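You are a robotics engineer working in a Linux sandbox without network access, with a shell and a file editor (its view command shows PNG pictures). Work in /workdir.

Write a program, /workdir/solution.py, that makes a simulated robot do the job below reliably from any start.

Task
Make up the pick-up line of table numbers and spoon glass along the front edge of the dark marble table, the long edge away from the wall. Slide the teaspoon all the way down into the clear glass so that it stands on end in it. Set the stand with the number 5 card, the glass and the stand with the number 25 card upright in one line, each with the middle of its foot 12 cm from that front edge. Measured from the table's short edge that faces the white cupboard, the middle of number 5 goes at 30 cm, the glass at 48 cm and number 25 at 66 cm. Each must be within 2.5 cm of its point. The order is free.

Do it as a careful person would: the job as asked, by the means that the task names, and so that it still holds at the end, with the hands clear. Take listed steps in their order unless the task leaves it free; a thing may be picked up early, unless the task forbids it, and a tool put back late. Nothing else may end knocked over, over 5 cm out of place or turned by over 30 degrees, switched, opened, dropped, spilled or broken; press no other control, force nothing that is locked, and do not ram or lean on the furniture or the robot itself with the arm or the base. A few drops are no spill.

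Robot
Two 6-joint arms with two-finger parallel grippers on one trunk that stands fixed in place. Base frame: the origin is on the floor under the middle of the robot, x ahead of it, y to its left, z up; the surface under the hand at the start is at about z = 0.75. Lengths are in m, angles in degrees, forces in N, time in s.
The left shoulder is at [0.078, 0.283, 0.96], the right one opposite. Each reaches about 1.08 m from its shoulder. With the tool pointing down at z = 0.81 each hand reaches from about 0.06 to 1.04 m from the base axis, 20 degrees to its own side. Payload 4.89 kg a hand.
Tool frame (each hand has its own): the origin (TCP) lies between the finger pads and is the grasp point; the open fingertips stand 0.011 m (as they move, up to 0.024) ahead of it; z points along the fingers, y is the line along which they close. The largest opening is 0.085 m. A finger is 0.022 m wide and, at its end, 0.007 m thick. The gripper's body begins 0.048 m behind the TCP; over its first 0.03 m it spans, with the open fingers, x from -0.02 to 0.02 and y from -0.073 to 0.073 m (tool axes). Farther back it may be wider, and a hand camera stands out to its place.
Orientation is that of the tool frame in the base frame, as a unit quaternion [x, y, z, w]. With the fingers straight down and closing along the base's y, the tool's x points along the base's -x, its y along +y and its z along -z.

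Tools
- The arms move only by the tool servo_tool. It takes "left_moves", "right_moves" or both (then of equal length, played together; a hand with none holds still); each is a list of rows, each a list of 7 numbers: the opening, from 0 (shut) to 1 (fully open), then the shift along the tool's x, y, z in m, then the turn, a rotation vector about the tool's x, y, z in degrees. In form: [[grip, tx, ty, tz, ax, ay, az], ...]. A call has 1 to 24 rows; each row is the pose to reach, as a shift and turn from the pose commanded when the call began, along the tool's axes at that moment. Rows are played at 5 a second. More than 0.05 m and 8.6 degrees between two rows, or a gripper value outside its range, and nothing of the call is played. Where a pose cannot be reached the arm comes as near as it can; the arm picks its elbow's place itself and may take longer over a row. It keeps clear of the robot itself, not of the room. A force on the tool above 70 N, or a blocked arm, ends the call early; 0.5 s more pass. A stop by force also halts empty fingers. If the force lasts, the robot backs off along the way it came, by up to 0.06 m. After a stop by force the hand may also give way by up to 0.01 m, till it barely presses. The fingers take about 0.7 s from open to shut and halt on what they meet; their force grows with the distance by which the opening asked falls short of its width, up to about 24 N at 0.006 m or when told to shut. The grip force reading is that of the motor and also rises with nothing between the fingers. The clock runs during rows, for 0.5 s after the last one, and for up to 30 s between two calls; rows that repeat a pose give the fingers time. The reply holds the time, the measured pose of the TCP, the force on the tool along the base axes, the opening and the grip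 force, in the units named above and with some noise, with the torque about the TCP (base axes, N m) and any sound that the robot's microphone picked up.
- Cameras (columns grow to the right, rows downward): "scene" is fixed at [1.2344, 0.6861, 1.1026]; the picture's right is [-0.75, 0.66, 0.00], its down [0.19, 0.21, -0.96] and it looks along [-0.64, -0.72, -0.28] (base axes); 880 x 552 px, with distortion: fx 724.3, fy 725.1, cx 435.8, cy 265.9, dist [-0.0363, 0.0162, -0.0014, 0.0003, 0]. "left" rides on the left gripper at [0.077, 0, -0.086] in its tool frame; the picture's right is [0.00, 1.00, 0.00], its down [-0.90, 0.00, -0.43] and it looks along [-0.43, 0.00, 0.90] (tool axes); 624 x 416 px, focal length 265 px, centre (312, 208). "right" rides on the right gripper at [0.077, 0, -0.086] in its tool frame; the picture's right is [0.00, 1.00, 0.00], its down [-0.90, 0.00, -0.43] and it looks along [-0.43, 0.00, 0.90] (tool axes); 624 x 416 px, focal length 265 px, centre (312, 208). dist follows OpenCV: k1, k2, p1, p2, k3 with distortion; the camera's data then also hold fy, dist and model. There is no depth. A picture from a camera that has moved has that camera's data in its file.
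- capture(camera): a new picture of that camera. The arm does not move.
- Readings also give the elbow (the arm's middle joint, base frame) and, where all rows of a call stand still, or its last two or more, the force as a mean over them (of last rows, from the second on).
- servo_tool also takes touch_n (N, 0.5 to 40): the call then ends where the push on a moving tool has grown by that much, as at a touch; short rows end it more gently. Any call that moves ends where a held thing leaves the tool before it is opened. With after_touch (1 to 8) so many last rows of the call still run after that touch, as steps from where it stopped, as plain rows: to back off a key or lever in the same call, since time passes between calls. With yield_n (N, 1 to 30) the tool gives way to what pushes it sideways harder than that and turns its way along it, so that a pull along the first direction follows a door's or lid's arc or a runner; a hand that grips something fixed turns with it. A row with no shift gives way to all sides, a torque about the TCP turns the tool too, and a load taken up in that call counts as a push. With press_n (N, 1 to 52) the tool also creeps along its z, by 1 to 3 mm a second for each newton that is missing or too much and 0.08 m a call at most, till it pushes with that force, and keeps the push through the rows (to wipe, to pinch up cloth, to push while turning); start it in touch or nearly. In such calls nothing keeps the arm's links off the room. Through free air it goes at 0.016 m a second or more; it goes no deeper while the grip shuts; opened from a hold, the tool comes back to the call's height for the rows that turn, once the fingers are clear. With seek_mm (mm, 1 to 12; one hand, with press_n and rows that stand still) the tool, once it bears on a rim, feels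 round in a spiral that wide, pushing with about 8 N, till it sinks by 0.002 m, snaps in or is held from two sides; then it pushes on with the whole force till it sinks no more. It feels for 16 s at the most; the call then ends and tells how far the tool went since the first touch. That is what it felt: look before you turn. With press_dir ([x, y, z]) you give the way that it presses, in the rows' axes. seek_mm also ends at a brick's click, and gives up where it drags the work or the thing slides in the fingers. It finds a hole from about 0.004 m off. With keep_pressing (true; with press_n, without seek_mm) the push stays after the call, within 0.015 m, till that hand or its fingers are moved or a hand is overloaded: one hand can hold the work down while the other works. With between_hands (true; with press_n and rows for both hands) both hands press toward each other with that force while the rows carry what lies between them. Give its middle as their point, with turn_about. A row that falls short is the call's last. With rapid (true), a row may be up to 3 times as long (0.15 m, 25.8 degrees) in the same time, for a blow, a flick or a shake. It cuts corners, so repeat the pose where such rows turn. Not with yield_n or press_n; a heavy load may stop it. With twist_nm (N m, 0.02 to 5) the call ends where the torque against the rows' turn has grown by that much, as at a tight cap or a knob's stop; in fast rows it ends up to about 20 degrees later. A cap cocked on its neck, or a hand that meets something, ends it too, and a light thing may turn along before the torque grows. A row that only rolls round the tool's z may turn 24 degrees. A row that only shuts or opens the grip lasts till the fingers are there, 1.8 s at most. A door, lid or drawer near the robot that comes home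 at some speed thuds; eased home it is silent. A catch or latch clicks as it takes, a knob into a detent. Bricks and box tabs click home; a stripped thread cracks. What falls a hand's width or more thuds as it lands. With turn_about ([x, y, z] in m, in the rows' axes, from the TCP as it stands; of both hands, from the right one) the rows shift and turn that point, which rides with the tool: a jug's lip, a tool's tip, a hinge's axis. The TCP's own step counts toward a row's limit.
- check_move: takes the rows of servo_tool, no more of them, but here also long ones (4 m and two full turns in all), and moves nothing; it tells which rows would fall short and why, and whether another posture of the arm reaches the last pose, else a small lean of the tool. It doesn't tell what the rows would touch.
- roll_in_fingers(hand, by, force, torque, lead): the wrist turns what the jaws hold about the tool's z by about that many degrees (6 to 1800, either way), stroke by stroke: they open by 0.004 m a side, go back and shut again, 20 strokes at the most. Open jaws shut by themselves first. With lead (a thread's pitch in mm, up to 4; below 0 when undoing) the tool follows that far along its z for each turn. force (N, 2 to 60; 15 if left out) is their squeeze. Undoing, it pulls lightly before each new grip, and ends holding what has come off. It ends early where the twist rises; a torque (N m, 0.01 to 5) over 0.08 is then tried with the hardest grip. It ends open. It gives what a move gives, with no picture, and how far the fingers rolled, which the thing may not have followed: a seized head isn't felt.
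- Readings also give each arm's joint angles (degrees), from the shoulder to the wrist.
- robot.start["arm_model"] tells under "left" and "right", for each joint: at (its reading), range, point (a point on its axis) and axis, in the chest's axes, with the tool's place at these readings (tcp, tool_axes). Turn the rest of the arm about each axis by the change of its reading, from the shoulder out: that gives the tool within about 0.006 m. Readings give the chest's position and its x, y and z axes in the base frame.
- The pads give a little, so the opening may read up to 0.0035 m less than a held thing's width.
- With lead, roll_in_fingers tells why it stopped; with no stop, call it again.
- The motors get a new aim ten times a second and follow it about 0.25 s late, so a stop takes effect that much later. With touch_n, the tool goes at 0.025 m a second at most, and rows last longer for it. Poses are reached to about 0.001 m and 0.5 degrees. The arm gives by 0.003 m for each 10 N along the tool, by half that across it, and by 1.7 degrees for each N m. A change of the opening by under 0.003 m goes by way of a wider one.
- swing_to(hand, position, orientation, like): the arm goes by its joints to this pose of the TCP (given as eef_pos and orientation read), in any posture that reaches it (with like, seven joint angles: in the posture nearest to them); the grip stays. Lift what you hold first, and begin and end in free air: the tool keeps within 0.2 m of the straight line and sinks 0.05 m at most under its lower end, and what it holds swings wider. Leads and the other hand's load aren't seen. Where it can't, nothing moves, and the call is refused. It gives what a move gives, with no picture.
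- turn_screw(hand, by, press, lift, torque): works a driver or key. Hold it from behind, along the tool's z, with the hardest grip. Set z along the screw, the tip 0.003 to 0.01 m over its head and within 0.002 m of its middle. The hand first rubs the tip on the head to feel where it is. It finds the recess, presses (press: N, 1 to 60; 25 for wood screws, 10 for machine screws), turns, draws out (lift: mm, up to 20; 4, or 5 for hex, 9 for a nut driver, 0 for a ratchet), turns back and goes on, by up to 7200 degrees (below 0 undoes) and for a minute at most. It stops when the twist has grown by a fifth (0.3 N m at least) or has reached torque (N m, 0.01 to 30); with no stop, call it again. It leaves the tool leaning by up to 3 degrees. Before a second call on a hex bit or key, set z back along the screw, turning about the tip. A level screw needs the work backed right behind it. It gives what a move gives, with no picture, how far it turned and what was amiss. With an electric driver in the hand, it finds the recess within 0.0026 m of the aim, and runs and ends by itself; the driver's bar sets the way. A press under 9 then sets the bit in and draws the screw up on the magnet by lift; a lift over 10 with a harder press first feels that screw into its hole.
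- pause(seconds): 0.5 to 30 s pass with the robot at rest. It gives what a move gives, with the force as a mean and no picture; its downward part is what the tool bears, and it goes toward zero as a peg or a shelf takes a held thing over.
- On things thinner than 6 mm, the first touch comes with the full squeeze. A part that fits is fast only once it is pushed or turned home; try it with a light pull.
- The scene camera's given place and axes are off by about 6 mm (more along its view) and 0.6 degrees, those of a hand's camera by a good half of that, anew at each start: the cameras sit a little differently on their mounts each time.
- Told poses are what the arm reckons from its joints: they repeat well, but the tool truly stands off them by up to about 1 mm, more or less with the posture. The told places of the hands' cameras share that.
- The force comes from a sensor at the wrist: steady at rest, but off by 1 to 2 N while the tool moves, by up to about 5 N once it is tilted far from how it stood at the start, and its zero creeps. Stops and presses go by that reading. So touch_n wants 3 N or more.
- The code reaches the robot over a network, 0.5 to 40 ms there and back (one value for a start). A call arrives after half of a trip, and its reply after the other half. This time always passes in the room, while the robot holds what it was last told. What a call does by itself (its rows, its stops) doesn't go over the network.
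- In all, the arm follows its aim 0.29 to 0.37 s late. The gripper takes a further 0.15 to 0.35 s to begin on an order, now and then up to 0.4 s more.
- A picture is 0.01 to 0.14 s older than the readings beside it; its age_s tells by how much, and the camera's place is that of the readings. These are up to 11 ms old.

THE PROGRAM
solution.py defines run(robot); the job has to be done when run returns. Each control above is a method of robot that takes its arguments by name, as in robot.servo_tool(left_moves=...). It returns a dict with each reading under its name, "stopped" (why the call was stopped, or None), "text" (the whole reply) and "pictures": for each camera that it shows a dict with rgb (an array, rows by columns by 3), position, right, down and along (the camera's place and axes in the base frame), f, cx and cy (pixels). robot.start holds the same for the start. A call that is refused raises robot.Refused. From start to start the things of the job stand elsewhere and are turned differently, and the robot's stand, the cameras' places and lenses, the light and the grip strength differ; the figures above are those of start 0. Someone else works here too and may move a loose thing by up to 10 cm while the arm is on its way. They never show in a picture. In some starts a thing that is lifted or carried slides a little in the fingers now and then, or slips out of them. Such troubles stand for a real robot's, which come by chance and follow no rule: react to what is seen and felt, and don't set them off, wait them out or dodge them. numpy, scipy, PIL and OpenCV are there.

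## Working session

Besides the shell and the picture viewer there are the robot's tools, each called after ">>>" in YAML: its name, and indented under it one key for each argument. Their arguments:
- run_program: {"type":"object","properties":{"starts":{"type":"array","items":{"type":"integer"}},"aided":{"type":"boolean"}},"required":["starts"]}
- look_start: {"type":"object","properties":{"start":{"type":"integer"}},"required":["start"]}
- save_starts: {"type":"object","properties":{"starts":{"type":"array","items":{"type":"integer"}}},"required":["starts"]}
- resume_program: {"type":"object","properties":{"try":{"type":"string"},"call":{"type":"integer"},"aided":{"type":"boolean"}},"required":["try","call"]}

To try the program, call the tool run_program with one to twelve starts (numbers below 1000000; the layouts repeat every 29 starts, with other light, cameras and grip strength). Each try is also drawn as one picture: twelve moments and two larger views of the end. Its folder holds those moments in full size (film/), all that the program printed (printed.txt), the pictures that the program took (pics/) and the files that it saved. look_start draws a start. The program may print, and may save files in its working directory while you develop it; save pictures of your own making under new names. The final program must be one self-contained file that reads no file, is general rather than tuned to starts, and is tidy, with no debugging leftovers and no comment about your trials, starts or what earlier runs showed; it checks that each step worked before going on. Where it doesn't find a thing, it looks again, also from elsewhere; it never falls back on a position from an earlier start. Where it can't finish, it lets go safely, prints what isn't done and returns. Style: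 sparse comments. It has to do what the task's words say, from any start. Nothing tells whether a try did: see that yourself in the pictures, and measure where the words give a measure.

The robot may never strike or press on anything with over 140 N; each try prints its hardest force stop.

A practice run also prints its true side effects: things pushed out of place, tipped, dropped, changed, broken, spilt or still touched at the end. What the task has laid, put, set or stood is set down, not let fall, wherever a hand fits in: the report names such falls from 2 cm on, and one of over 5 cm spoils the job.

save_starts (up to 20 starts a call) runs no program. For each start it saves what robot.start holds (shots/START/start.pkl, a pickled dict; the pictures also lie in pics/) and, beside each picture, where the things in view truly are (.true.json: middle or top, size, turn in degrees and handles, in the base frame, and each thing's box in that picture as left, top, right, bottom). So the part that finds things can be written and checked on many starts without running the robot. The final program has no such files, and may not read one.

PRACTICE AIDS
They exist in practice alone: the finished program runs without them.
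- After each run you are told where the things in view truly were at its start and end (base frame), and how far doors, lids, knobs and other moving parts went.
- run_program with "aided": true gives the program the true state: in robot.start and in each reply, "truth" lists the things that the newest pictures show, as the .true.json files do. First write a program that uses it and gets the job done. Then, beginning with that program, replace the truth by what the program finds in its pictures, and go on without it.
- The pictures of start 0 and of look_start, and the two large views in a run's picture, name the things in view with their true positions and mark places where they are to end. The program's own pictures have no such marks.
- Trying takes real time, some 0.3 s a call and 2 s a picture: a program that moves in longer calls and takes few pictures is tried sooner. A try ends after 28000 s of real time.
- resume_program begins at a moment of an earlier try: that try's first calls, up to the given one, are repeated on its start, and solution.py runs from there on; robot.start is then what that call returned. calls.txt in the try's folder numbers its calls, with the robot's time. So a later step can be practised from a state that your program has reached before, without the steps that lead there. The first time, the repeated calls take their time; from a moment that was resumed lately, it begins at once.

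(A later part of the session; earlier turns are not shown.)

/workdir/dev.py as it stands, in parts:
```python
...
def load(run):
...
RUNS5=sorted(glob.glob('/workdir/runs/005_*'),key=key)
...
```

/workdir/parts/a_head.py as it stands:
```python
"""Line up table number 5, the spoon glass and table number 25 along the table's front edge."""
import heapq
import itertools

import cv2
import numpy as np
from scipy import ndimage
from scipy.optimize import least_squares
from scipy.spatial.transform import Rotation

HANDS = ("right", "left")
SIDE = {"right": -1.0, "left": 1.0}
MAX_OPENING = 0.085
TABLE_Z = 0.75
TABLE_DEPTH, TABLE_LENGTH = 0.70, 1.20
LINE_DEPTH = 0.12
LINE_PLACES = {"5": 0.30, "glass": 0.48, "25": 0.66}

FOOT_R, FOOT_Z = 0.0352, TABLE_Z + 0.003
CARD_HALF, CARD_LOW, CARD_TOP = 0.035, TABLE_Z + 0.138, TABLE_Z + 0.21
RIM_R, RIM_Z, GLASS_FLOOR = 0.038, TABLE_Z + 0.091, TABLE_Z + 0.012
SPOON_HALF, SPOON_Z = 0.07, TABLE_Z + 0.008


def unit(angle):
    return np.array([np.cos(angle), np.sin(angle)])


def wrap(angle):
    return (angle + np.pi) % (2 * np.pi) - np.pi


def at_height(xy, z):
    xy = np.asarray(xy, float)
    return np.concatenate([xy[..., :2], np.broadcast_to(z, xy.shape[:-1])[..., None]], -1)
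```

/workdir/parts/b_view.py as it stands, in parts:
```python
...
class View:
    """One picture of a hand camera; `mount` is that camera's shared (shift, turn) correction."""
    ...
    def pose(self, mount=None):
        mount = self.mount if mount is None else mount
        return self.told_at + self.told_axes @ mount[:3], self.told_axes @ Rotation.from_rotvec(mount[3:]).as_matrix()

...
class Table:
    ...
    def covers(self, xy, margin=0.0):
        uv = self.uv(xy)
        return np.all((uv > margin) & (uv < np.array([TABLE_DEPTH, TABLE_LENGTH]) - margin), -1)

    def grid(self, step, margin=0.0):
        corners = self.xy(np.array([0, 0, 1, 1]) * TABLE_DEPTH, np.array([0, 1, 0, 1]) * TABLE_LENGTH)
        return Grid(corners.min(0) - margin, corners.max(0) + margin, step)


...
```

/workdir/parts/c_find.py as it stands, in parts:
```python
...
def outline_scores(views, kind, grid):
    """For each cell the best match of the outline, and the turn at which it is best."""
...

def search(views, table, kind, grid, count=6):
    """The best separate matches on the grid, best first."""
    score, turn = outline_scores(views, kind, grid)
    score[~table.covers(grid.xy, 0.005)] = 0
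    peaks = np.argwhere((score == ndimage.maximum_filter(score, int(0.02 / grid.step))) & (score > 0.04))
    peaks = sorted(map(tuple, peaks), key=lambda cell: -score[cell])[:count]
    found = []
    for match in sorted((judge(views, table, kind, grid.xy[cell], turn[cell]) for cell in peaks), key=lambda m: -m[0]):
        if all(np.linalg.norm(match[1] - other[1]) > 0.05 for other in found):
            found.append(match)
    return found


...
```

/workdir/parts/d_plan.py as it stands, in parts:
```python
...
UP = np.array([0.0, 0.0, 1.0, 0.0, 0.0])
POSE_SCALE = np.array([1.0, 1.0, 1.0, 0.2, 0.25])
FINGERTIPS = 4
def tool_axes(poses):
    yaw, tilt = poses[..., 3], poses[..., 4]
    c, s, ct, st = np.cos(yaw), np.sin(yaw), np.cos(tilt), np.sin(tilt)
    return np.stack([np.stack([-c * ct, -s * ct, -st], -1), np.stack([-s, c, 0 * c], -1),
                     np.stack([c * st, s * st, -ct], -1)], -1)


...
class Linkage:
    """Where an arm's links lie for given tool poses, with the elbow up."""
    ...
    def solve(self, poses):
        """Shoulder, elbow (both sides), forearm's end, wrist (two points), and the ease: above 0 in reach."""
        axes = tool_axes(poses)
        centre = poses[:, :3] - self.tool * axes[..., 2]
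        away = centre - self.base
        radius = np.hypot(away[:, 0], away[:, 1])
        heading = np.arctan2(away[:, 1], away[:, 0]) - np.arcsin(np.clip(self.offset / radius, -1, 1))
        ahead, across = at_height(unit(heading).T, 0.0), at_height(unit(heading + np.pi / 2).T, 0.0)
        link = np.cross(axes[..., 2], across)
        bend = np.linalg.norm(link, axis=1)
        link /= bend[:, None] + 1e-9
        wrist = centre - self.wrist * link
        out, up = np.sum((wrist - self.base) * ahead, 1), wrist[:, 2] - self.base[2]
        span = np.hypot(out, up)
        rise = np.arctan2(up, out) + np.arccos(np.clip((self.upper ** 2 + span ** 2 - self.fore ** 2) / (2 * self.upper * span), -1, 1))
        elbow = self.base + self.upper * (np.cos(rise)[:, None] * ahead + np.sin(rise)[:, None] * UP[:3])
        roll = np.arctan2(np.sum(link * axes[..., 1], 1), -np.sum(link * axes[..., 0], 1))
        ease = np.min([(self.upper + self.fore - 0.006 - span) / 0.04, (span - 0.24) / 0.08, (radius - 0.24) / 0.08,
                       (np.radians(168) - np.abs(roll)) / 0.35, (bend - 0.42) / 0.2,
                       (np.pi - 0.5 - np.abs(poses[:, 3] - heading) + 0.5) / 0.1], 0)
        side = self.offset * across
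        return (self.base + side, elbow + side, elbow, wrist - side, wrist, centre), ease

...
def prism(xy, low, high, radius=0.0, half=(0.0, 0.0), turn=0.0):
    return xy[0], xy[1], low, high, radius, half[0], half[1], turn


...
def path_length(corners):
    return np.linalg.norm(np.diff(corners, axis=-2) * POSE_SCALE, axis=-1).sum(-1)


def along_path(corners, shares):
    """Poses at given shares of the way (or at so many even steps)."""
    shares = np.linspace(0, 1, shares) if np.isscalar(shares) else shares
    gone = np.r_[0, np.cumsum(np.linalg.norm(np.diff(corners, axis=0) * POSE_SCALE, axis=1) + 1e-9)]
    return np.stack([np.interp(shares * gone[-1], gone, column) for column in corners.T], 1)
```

View /workdir/start0/pics/000_scene.png

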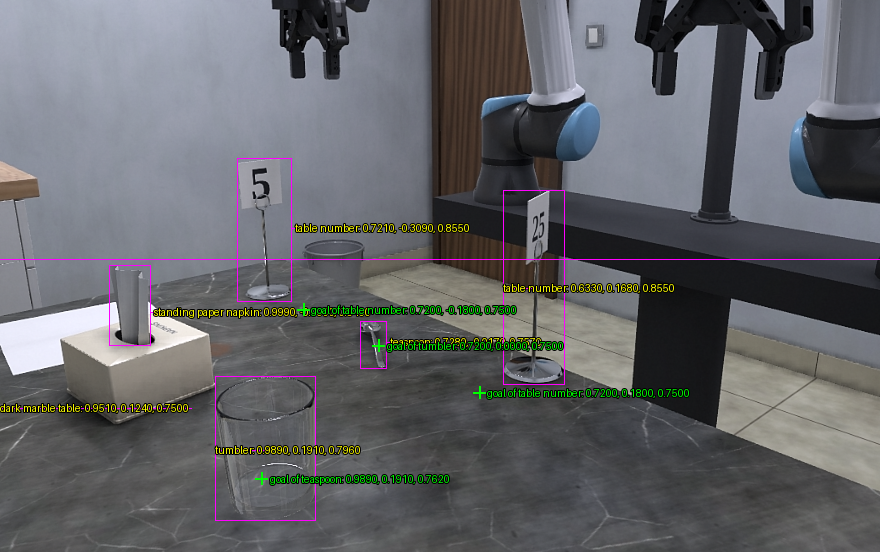

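```bash
cd /workdir; cat t9.py; ls runs; cat > lay.py <<'E'
import json,pickle
import numpy as np
for s in range(29):
    th={}
    for c in ['scene','right','left']:
        for t in json.load(open(f'shots/{s}/pics/000_{c}.true.json'))['things']:
            cc=t.get('centre',t.get('top')); n=t['name']
            if n=='table number': n+='R' if cc[1]<0 else 'L'
            th[n]=t
    if s==0: print(list(th)); print(th['teaspoon'] if 'teaspoon' in th else '')
    T=th['dark marble table']['top']; fx,ey=T[0]-.351,T[1]-.602
    out=f'{s:2d} front {fx:.2f} ey {ey:.3f} '
    for n in th:
        if any(k in n for k in('number','spoon','clear glass')):
            c=th[n]['centre']; out+=f"| {n[-6:]} {c[0]-fx:.2f},{c[1]-ey:.2f} y{th[n].get('yaw',0):.0f} "
    print(out)
E
python lay.py
```

```text
from dev import *
d=load(RUNS5[0]); st=d['start']
for v in d['views'][::1]:
    L=Linkage(st,v['hand']); A=Rotation.from_quat(v['quat']).as_matrix()
    yaw=np.arctan2(-A[0,1],A[1,1]); tilt=np.arctan2(A[:2,2]@unit(yaw),-A[2,2])
    p=np.r_[v['tcp'],yaw,tilt][None]
    pts,e=L.solve(p); print(v['hand'],np.degrees([yaw,tilt]),np.abs(tool_axes(p)[0]-A).max().round(3),pts[2][0]*1e3,e,v['joints'])
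print(vars(L), st['right_elbow'], L.solve(np.r_[st['left_eef_pos'],0,0][None])[0][2]*1e3, st['left_elbow'])
003_start0
004_start0
004_start1
004_start12
004_start16
004_start17
004_start2
004_start21
004_start24
004_start25
004_start26
004_start3
004_start8
005_start10
005_start12
005_start15
005_start20
005_start25
005_start27
005_start29
005_start4
005_start46
005_start7
['teaspoon', 'glass', 'tumbler', 'dark marble table', 'table numberL', 'table numberR', 'standing paper napkin']
{'name': 'teaspoon', 'centre': [0.728, -0.017, 0.757], 'size': [0.14, 0.029, 0.014], 'yaw': -119.0, 'tilt': 0, 'foot_top_z': [0.75, 0.764], 'handles': [[0.737, 0.0, 0.757]], 'box': [39, 171, 130, 210]}
 0 front 0.60 ey -0.478 | aspoon 0.13,0.46 y-119 | umberL 0.03,0.65 y-158 | umberR 0.12,0.17 y-180 
 1 front 0.55 ey -0.478 | aspoon 0.06,0.71 y-130 | umberL 0.21,0.93 y173 | umberR 0.23,0.23 y20 
 2 front 0.60 ey -0.478 | aspoon 0.06,0.82 y-116 | umberL 0.17,0.92 y25 | umberR 0.10,0.20 y-71 
 3 front 0.55 ey -0.578 | aspoon 0.42,0.74 y-38 | umberL 0.13,1.10 y-48 | umberR 0.06,0.22 y-25 
 4 front 0.55 ey -0.528 | aspoon 0.07,0.52 y84 | umberL 0.26,0.96 y50 | umberR 0.22,0.10 y65 
 5 front 0.55 ey -0.528 | aspoon 0.33,0.53 y-162 | umberL 0.20,1.06 y58 | umberR 0.24,0.33 y90 
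 6 front 0.55 ey -0.528 | aspoon 0.28,0.81 y-46 | umberL 0.05,0.78 y-110 | umberR 0.13,0.15 y-75 
 7 front 0.55 ey -0.578 | aspoon 0.09,0.54 y-54 | umberL 0.10,0.91 y-121 | umberR 0.23,0.11 y156 
 8 front 0.55 ey -0.528 | aspoon 0.27,0.88 y-103 | umberL 0.36,0.76 y163 | umberR 0.16,0.18 y-32 
 9 front 0.50 ey -0.478 | aspoon 0.35,0.65 y-158 | umberL 0.12,0.93 y180 | umberR 0.15,0.20 y17 
10 front 0.60 ey -0.478 | aspoon 0.12,0.65 y-159 | umberL 0.12,0.95 y95 | umberR 0.11,0.14 y-122 
11 front 0.60 ey -0.528 | aspoon 0.22,0.56 y59 | umberL 0.21,0.82 y-59 | umberR 0.23,0.17 y63 
12 front 0.60 ey -0.578 | aspoon 0.23,0.75 y-48 | umberL 0.22,1.09 y-57 | umberR 0.17,0.35 y-62 
13 front 0.50 ey -0.528 | aspoon 0.13,0.84 y54 | umberL 0.21,1.00 y113 | umberR 0.08,0.10 y-164 
14 front 0.60 ey -0.528 | aspoon 0.09,0.60 y-119 | umberL 0.15,1.05 y-55 | umberR 0.15,0.22 y-98 
15 front 0.55 ey -0.528 | aspoon 0.40,0.81 y-99 | umberL 0.18,0.85 y-13 | umberR 0.16,0.18 y-80 
16 front 0.50 ey -0.578 | aspoon 0.11,0.58 y-166 | umberL 0.18,0.91 y56 | umberR 0.12,0.20 y-76 
17 front 0.55 ey -0.528 | aspoon 0.03,0.73 y-90 | umberL 0.11,0.83 y-79 | umberR 0.22,0.24 y-14 
18 front 0.60 ey -0.478 | aspoon 0.29,0.75 y122 | umberL 0.11,0.94 y54 | umberR 0.08,0.04 y-169 
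19 front 0.55 ey -0.528 | aspoon 0.12,0.74 y-27 | umberL 0.17,0.90 y81 | umberR 0.07,0.23 y-96 
20 front 0.50 ey -0.578 | aspoon 0.34,0.82 y-154 | umberL 0.35,0.93 y-168 | umberR 0.16,0.23 y-3 
21 front 0.55 ey -0.478 | aspoon 0.08,0.64 y-151 | umberL 0.14,0.79 y37 | umberR 0.11,0.14 y-152 
22 front 0.55 ey -0.528 | aspoon 0.23,0.46 y-94 | umberL 0.09,1.04 y57 | umberR 0.21,0.15 y-26 
23 front 0.55 ey -0.478 | aspoon 0.09,0.75 y-155 | umberL 0.07,0.98 y-59 | umberR 0.23,0.16 y106 
24 front 0.60 ey -0.528 | aspoon 0.28,0.53 y90 | umberL 0.24,1.07 y14 | umberR 0.23,0.38 y-83 
25 front 0.30 ey -0.578 | aspoon 0.12,0.52 y105 | umberL 0.17,1.05 y-146 | umberR 0.18,0.19 y-38 
26 front 0.50 ey -0.478 | aspoon 0.33,0.63 y-14 | umberL 0.06,1.02 y19 | umberR 0.17,0.04 y158 
27 front 0.50 ey -0.578 | aspoon 0.29,0.87 y-40 | umberL 0.20,0.68 y-112 | umberR 0.14,0.14 y-97 
28 front 0.50 ey -0.528 | aspoon 0.30,0.62 y-159 | umberL 0.10,0.88 y-94 | umberR 0.05,0.34 y124 
```

```bash
cd /workdir; cat > t10.py <<'E'
from dev import *
np.set_printoptions(precision=2)
for r in RUNS5[:3]:
    d=load(r); T=d['truth']['dark marble table']['top']; fx=T[0]-.351; ey=T[1]-.602
    P=[((0.11,0.13,0,-8),(0.11,0.70,0,-8)),((0.11,0.42,0,-8),(0.11,1.0,0,-8)),((0.27,0.46,-50,0),(0.27,1.0,-60,0)),((0.31,0.36,10,10),(0.31,0.84,-10,10)),((0.27,0.13,60,0),(0.27,0.66,50,0))]
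    want=[(0.56,-0.35,1.12,0,-15),(0.56,.25,1.12,0,-15)]+[(min(fx+p[0],c),ey+p[1],1.07,p[2],p[3]) for pp in P for p,c in zip(pp,(.82,.83))]
    for v,w in zip(d['views'],want):
        w=np.array(w,float); w[3:]=np.radians(w[3:])
        A=Rotation.from_quat(v['quat']).as_matrix()
        print(v['hand'][0],(np.array(v['tcp'])-w[:3])*1e3,Rotation.from_matrix(tool_axes(w).T@A).as_rotvec(degrees=True),end=' | ')
    print()
print(d['start']['arm_model']['left']['range'])
E
python t10.py; head -c 1500 runs/005_start10/calls.txt; ls runs/005_start10 runs/005_start10/pics | head -40
```

```text
r [-0.2 -0.5  0. ] [-0.13  0.06  0.1 ] | l [-0.5  0.1  0.6] [0.21 0.06 0.14] | r [-0.9  0.  -0.1] [-0.01 -0.09  0.11] | l [ 0.1 -0.1  0.9] [ 0.11 -0.09  0.01] | r [-0.3 -0.1  0.3] [-0.01 -0.09  0.11] | l [ 0.  -0.4  0.4] [ 0.23 -0.09  0.02] | r [-0.1  0.2  0.7] [0.1  0.21 0.05] | l [-0.   0.1  0.1] [ 0.1  -0.06  0.1 ] | r [ 0.1 -0.3  0.5] [-0.03 -0.26 -0.02] | l [-0.2 -0.4  0.6] [ 0.03 -0.14 -0.09] | r [-0.6 -0.5  0.7] [-0.14 -0.21 -0.  ] | l [-0.4  0.1  0.3] [-0.16 -0.2  -0.05] | 
r [0.  0.8 0. ] [0.1  0.06 0.13] | l [0.2 0.5 0.1] [-0.13  0.06  0.1 ] | r [-0.2 -0.1 -0.1] [-0.01  0.38  0.11] | l [ 0.3  0.1 -0.6] [ 0.11 -0.09  0.12] | r [ 0.3  0.4 -0.7] [0.11 0.38 0.01] | l [-0.4  0.2  0.5] [ 0.11 -0.09  0.12] | r [-0.7  0.2 -0.4] [ 0.3   0.11 -0.2 ] | l [-0.5  0.5  0.1] [-0.06 -0.1  -0.1 ] | r [-0.1 -0.   0.1] [-0.06  0.21  0.11] | l [-0.1 -0.1  0.3] [ 0.17  0.2  -0.12] | r [-0.2 -0.   0.2] [-0.06  0.1  -0.  ] | l [-0.1  0.1  0.5] [ 0.05 -0.1  -0.05] | 
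r [-0.4 -0.1  0.3] [0.   0.17 0.  ] | l [ 0.   0.3 -0.5] [ 0.21 -0.07  0.14] | r [0.4 0.  0. ] [-0.23  0.15 -0.02] | l [-0.2  0.2 -0.4] [-0.12  0.15  0.11] | r [-0.3  0.4  0.3] [-0.11  0.14 -0.12] | l [-0.1  0.5  0. ] [0.   0.02 0.  ] | r [-13.3  -4.7  -0.1] [ 0.14  0.57 -5.44] | l [0.2 0.2 0.5] [ 0.1  -0.06  0.26] | r [-3.6 -4.7 -1.4] [-1.59  0.44 -5.33] | l [ 0.2  0.1 -0.3] [ 0.03 -0.02 -0.22] | r [18.5 -3.1 -3.5] [-0.81 -0.2  -5.5 ] | l [ 0.  -0.5 -0.2] [ 0.05 -0.1  -0.16] | 
[[-170.0, 170.0], [-95.0, 112.0], [0.0, 0.0], [2.0, 164.0], [-66.0, 273.0], [-170.0, 170.0], [-175.0, 175.0]]
1 1.5 s servo_tool
2 3.3 s servo_tool
3 3.3 s capture
4 3.3 s capture
5 5.2 s servo_tool
6 5.2 s capture
7 5.2 s capture
8 7.6 s servo_tool
9 7.6 s capture
10 7.6 s capture
11 10.1 s servo_tool
12 10.1 s capture
13 10.1 s capture
14 12.7 s servo_tool
15 12.7 s capture
16 12.8 s capture
17 15.4 s servo_tool
18 15.4 s capture
19 15.4 s capture
runs/005_start10:
calls.txt
data.pkl
film
film.png
pics
printed.txt
solution.py

runs/005_start10/pics:
000_left.json
000_left.png
000_right.json
000_right.png
000_scene.json
000_scene.png
003_right.json
003_right.png
004_left.json
004_left.png
007_right.json
007_right.png
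008_left.json
008_left.png
010_right.json
010_right.png
011_left.json
011_left.png
013_right.json
013_right.png
014_left.json
014_left.png
017_right.json
017_right.png
018_left.json
018_left.png
020_right.json
020_right.png
021_left.json
021_left.png
```

```bash
cd /workdir; python - <<'E'
import re
p='parts/a_head.py'; s=open(p).read(); s=s.replace("import heapq\n",""); open(p,'w').write(s)
p='parts/d_plan.py'; s=open(p).read()
s=s.replace("POSE_SCALE = np.array([1.0, 1.0, 1.0, 0.2, 0.25])","POSE_SCALE = np.array([1.0, 1.0, 1.0, 0.3, 0.3])")
s=s.replace("(np.pi - 0.5 - np.abs(poses[:, 3] - heading) + 0.5) / 0.1]","(np.pi - np.abs(poses[:, 3] - heading)) / 0.1]")
open(p,'w').write(s)
p='parts/c_find.py'; s=open(p).read()
s=s.replace('''def search(views, table, kind, grid, count=6):
    """The best separate matches on the grid, best first."""
    score, turn = outline_scores(views, kind, grid)
    score[~table.covers(grid.xy, 0.005)] = 0
''','''def search(views, table, kind, grid, count=6, allowed=True):
    """The best separate matches in the allowed cells of the grid, best first."""
    score, turn = outline_scores(views, kind, grid)
    score[~(table.covers(grid.xy, 0.005) & allowed)] = 0
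''')
open(p,'w').write(s)
E
cat > parts/e_arms.py <<'E'


# ---------------------------------------------------------------- the arms

class Hitch(Exception):
    """A step did not go as planned."""


class Arm:
    def __init__(self, robot, hand):
        self.robot, self.hand = robot, hand
        self.linkage, self.mount = Linkage(robot.start, hand), np.zeros(6)
        self.opening, self.pose = MAX_OPENING, np.zeros(5)
        self.read(robot.start)

    def read(self, reply):
        self.axes = Rotation.from_quat(reply[self.hand + "_orientation"]).as_matrix()
        yaw = self.pose[3] + wrap(np.arctan2(-self.axes[0, 1], self.axes[1, 1]) - self.pose[3])
        tilt = np.arctan2(self.axes[:2, 2] @ unit(yaw), -self.axes[2, 2])
        self.pose = np.r_[reply[self.hand + "_eef_pos"], yaw, tilt]
        self.width = reply[self.hand + "_opening"]
        self.force = np.array(reply[self.hand + "_ft_force"])
        self.moment = np.array(reply[self.hand + "_moment"])
        self.squeeze = reply[self.hand + "_grasp_force"]  # DEV

    def rows(self, poses):
        shifts = (poses[:, :3] - self.pose[:3]) @ self.axes
        turns = Rotation.from_matrix(self.axes.T @ tool_axes(poses)).as_rotvec(degrees=True)
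        return np.c_[np.full(len(poses), self.opening / MAX_OPENING), shifts, turns].tolist()

    def play(self, rows, **options):
        reply = self.robot.servo_tool(**{self.hand + "_moves": rows}, **options)
        self.read(reply)
        LOG.call(self, reply, options)  # DEV
        return reply["stopped"]

    def grip(self, opening):
        self.opening = opening
        self.play([[opening / MAX_OPENING] + [0.0] * 6] * 3)

    def feel(self, pose, step, touch=3.0):
        """Go straight to a pose in steps of a given length; tells whether the way was cut short."""
        way = np.array([self.pose, pose])
        poses = along_path(way, int(np.ceil(path_length(way) / step)) + 1)[1:]
        return any(self.play(self.rows(part), touch_n=touch) for part in np.array_split(poses, len(poses) // 24 + 1))

    def look(self):
        picture = self.robot.capture(camera=self.hand)["pictures"][self.hand]
        LOG.view(self, picture)  # DEV
        return View(self.hand, picture, self.mount, self.pose[:3], self.axes, self.opening)

    def shapes(self):
        points, radii, _ = self.linkage.spheres(self.pose[None], self.opening)
        links = [prism(point, point[2] - r, point[2] + r, r) for point, r in zip(points[0], radii) if r > 0.043]
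        return links + [prism(self.pose, self.pose[2] - 0.02, self.pose[2] + 0.15, 0.10)]


def drive(ways, step=0.04):
    """Move arms through their corner poses together, starting and ending gently."""
    ways = {arm: np.vstack([arm.pose, way]) for arm, way in ways.items()}
    steps = max(path_length(way) for way in ways.values()) / step
    calls = int(steps // 21) + 1
    count = int(np.ceil(steps / calls)) + 2
    pace = np.minimum(np.minimum(np.arange(count) + 1, count - np.arange(count)), 3)
    shares = np.r_[np.cumsum(pace) / pace.sum(), 1.0]
    for call in range(calls):
        poses = {arm: along_path(way, (call + shares) / calls) for arm, way in ways.items()}
        reply = next(iter(ways)).robot.servo_tool(**{arm.hand + "_moves": arm.rows(poses[arm]) for arm in ways})
        for arm in ways:
            arm.read(reply)
            LOG.call(arm, reply, {})  # DEV
        if reply["stopped"]:
            raise Hitch("the move was stopped: " + str(reply["stopped"]))
        if any(path_length(np.array([arm.pose, poses[arm][-1]])) > 0.015 for arm in ways):
            raise Hitch("the arm fell short of its aim")
E
cat > parts/f_things.py <<'E'


# ---------------------------------------------------------------- the things
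# A grasp style lists the stations of the hand's approach, each as (distance short of the thing, height, tilt).
# The hand looks at the thing from each station and shuts at the last.

YAWS = np.radians(np.arange(-190.0, 191.0, 10.0))


class Thing:
    styles = ()

    def __init__(self, xy, turn=0.0):
        self.xy, self.turn = np.array(xy), turn

    def grip_point(self):
        return self.xy

    def yaws(self):
        return YAWS

    def stations(self, style, yaws):
        """The tool poses of an approach, for one yaw or for each of several."""
        back, z, tilt = np.array(style).T
        yaws = np.asarray(yaws)[..., None]
        x, y = self.grip_point()
        return np.stack(np.broadcast_arrays(x - back * np.cos(yaws), y - back * np.sin(yaws), TABLE_Z + z, yaws, np.radians(tilt)), -1)

    def moved(self, xy, by):
        """The same thing at another place, turned by an angle."""
        other = copy.copy(self)
        other.xy, other.turn = np.array(xy), self.turn + by
        return other

    def shapes(self):
        return self.gripped_shapes() + self.loose_shapes()

    def loose_shapes(self):
        return []


class Stand(Thing):
    kind, radius, widths, least_score = "stand", FOOT_R, (0.0005, 0.009), 0.33
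    styles = [((0.14, 0.25, 10), (0.13, 0.15, 5 + tilt / 2), (0.085, z, tilt), (0.004, z, tilt))
              for tilt, z in ((45, 0.055), (55, 0.064), (65, 0.077))]

    def gripped_shapes(self):
        return [prism(self.xy, TABLE_Z, TABLE_Z + 0.012, FOOT_R), prism(self.xy, TABLE_Z, CARD_LOW, 0.003)]

    def loose_shapes(self):
        return [prism(self.xy, CARD_LOW - 0.004, CARD_TOP, 0.002, (CARD_HALF, 0.0), self.turn)]

    def spheres(self):
        return np.array([[*self.xy, TABLE_Z + z, r] for z, r in ((0.005, 0.037), (0.06, 0.01), (0.09, 0.01), (0.12, 0.015), (0.175, 0.046))])


class Glass(Thing):
    """`lean` is set while the spoon stands in it: the spoon then leans toward `turn`."""
    kind, radius, widths, least_score = "glass", 0.04, (0.068, 0.082), 0.3
    styles = [((0.0, 0.25, min(tilt, 20)), (0.0, 0.15, tilt), (0.0, 0.118, tilt), (0.0, 0.073, tilt)) for tilt in (0, 12, 24, 35)]
    lean = None

    def gripped_shapes(self):
        return [prism(self.xy, TABLE_Z, RIM_Z, self.radius)]

    def handle(self):
        if self.lean is None:
            return np.zeros((0, 3))
        rise = np.array([0.012, 0.028, 0.044])
        return at_height(self.xy + np.outer(RIM_R + rise * np.tan(self.lean), unit(self.turn)), RIM_Z + rise)

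    def loose_shapes(self):
        return [prism(point, point[2] - 0.008, point[2] + 0.006, 0.008) for point in self.handle()]

    def spheres(self):
        return np.array([[*self.xy, TABLE_Z + z, 0.045] for z in (0.02, 0.072)] + [[*point, 0.012] for point in self.handle()])


class Spoon(Thing):
    kind, radius, widths, least_score = "spoon", SPOON_HALF, (0.003, 0.015), 0.3
    styles = [((0.0, 0.25, tilt), (0.0, 0.14, tilt), (0.0, 0.07, tilt), (0.0, 0.025, tilt)) for tilt in (-15, -7, 0, 8)]

    def grip_point(self):
        return self.xy - 0.033 * unit(self.turn)

    def yaws(self):
        yaws = wrap(self.turn) + np.add.outer(np.pi * np.arange(-2, 3), np.radians([-8, 0, 8])).ravel()
        return yaws[np.abs(yaws) < YAWS[-1] + 0.5]

    def tip(self):
        return at_height(self.xy + SPOON_HALF * unit(self.turn), SPOON_Z)

    def gripped_shapes(self):
        return [prism(self.xy, TABLE_Z, TABLE_Z + 0.014, 0.013, (SPOON_HALF - 0.012, 0.0), self.turn)]

    def spheres(self):
        return np.array([[*(self.xy + s * unit(self.turn)), SPOON_Z, r] for s, r in ((-0.06, 0.012), (0.0, 0.012), (0.03, 0.014), (0.055, 0.016))])
E
sed -i 's/^import itertools/import copy\nimport itertools/' parts/a_head.py
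```

```text
(no output)
```

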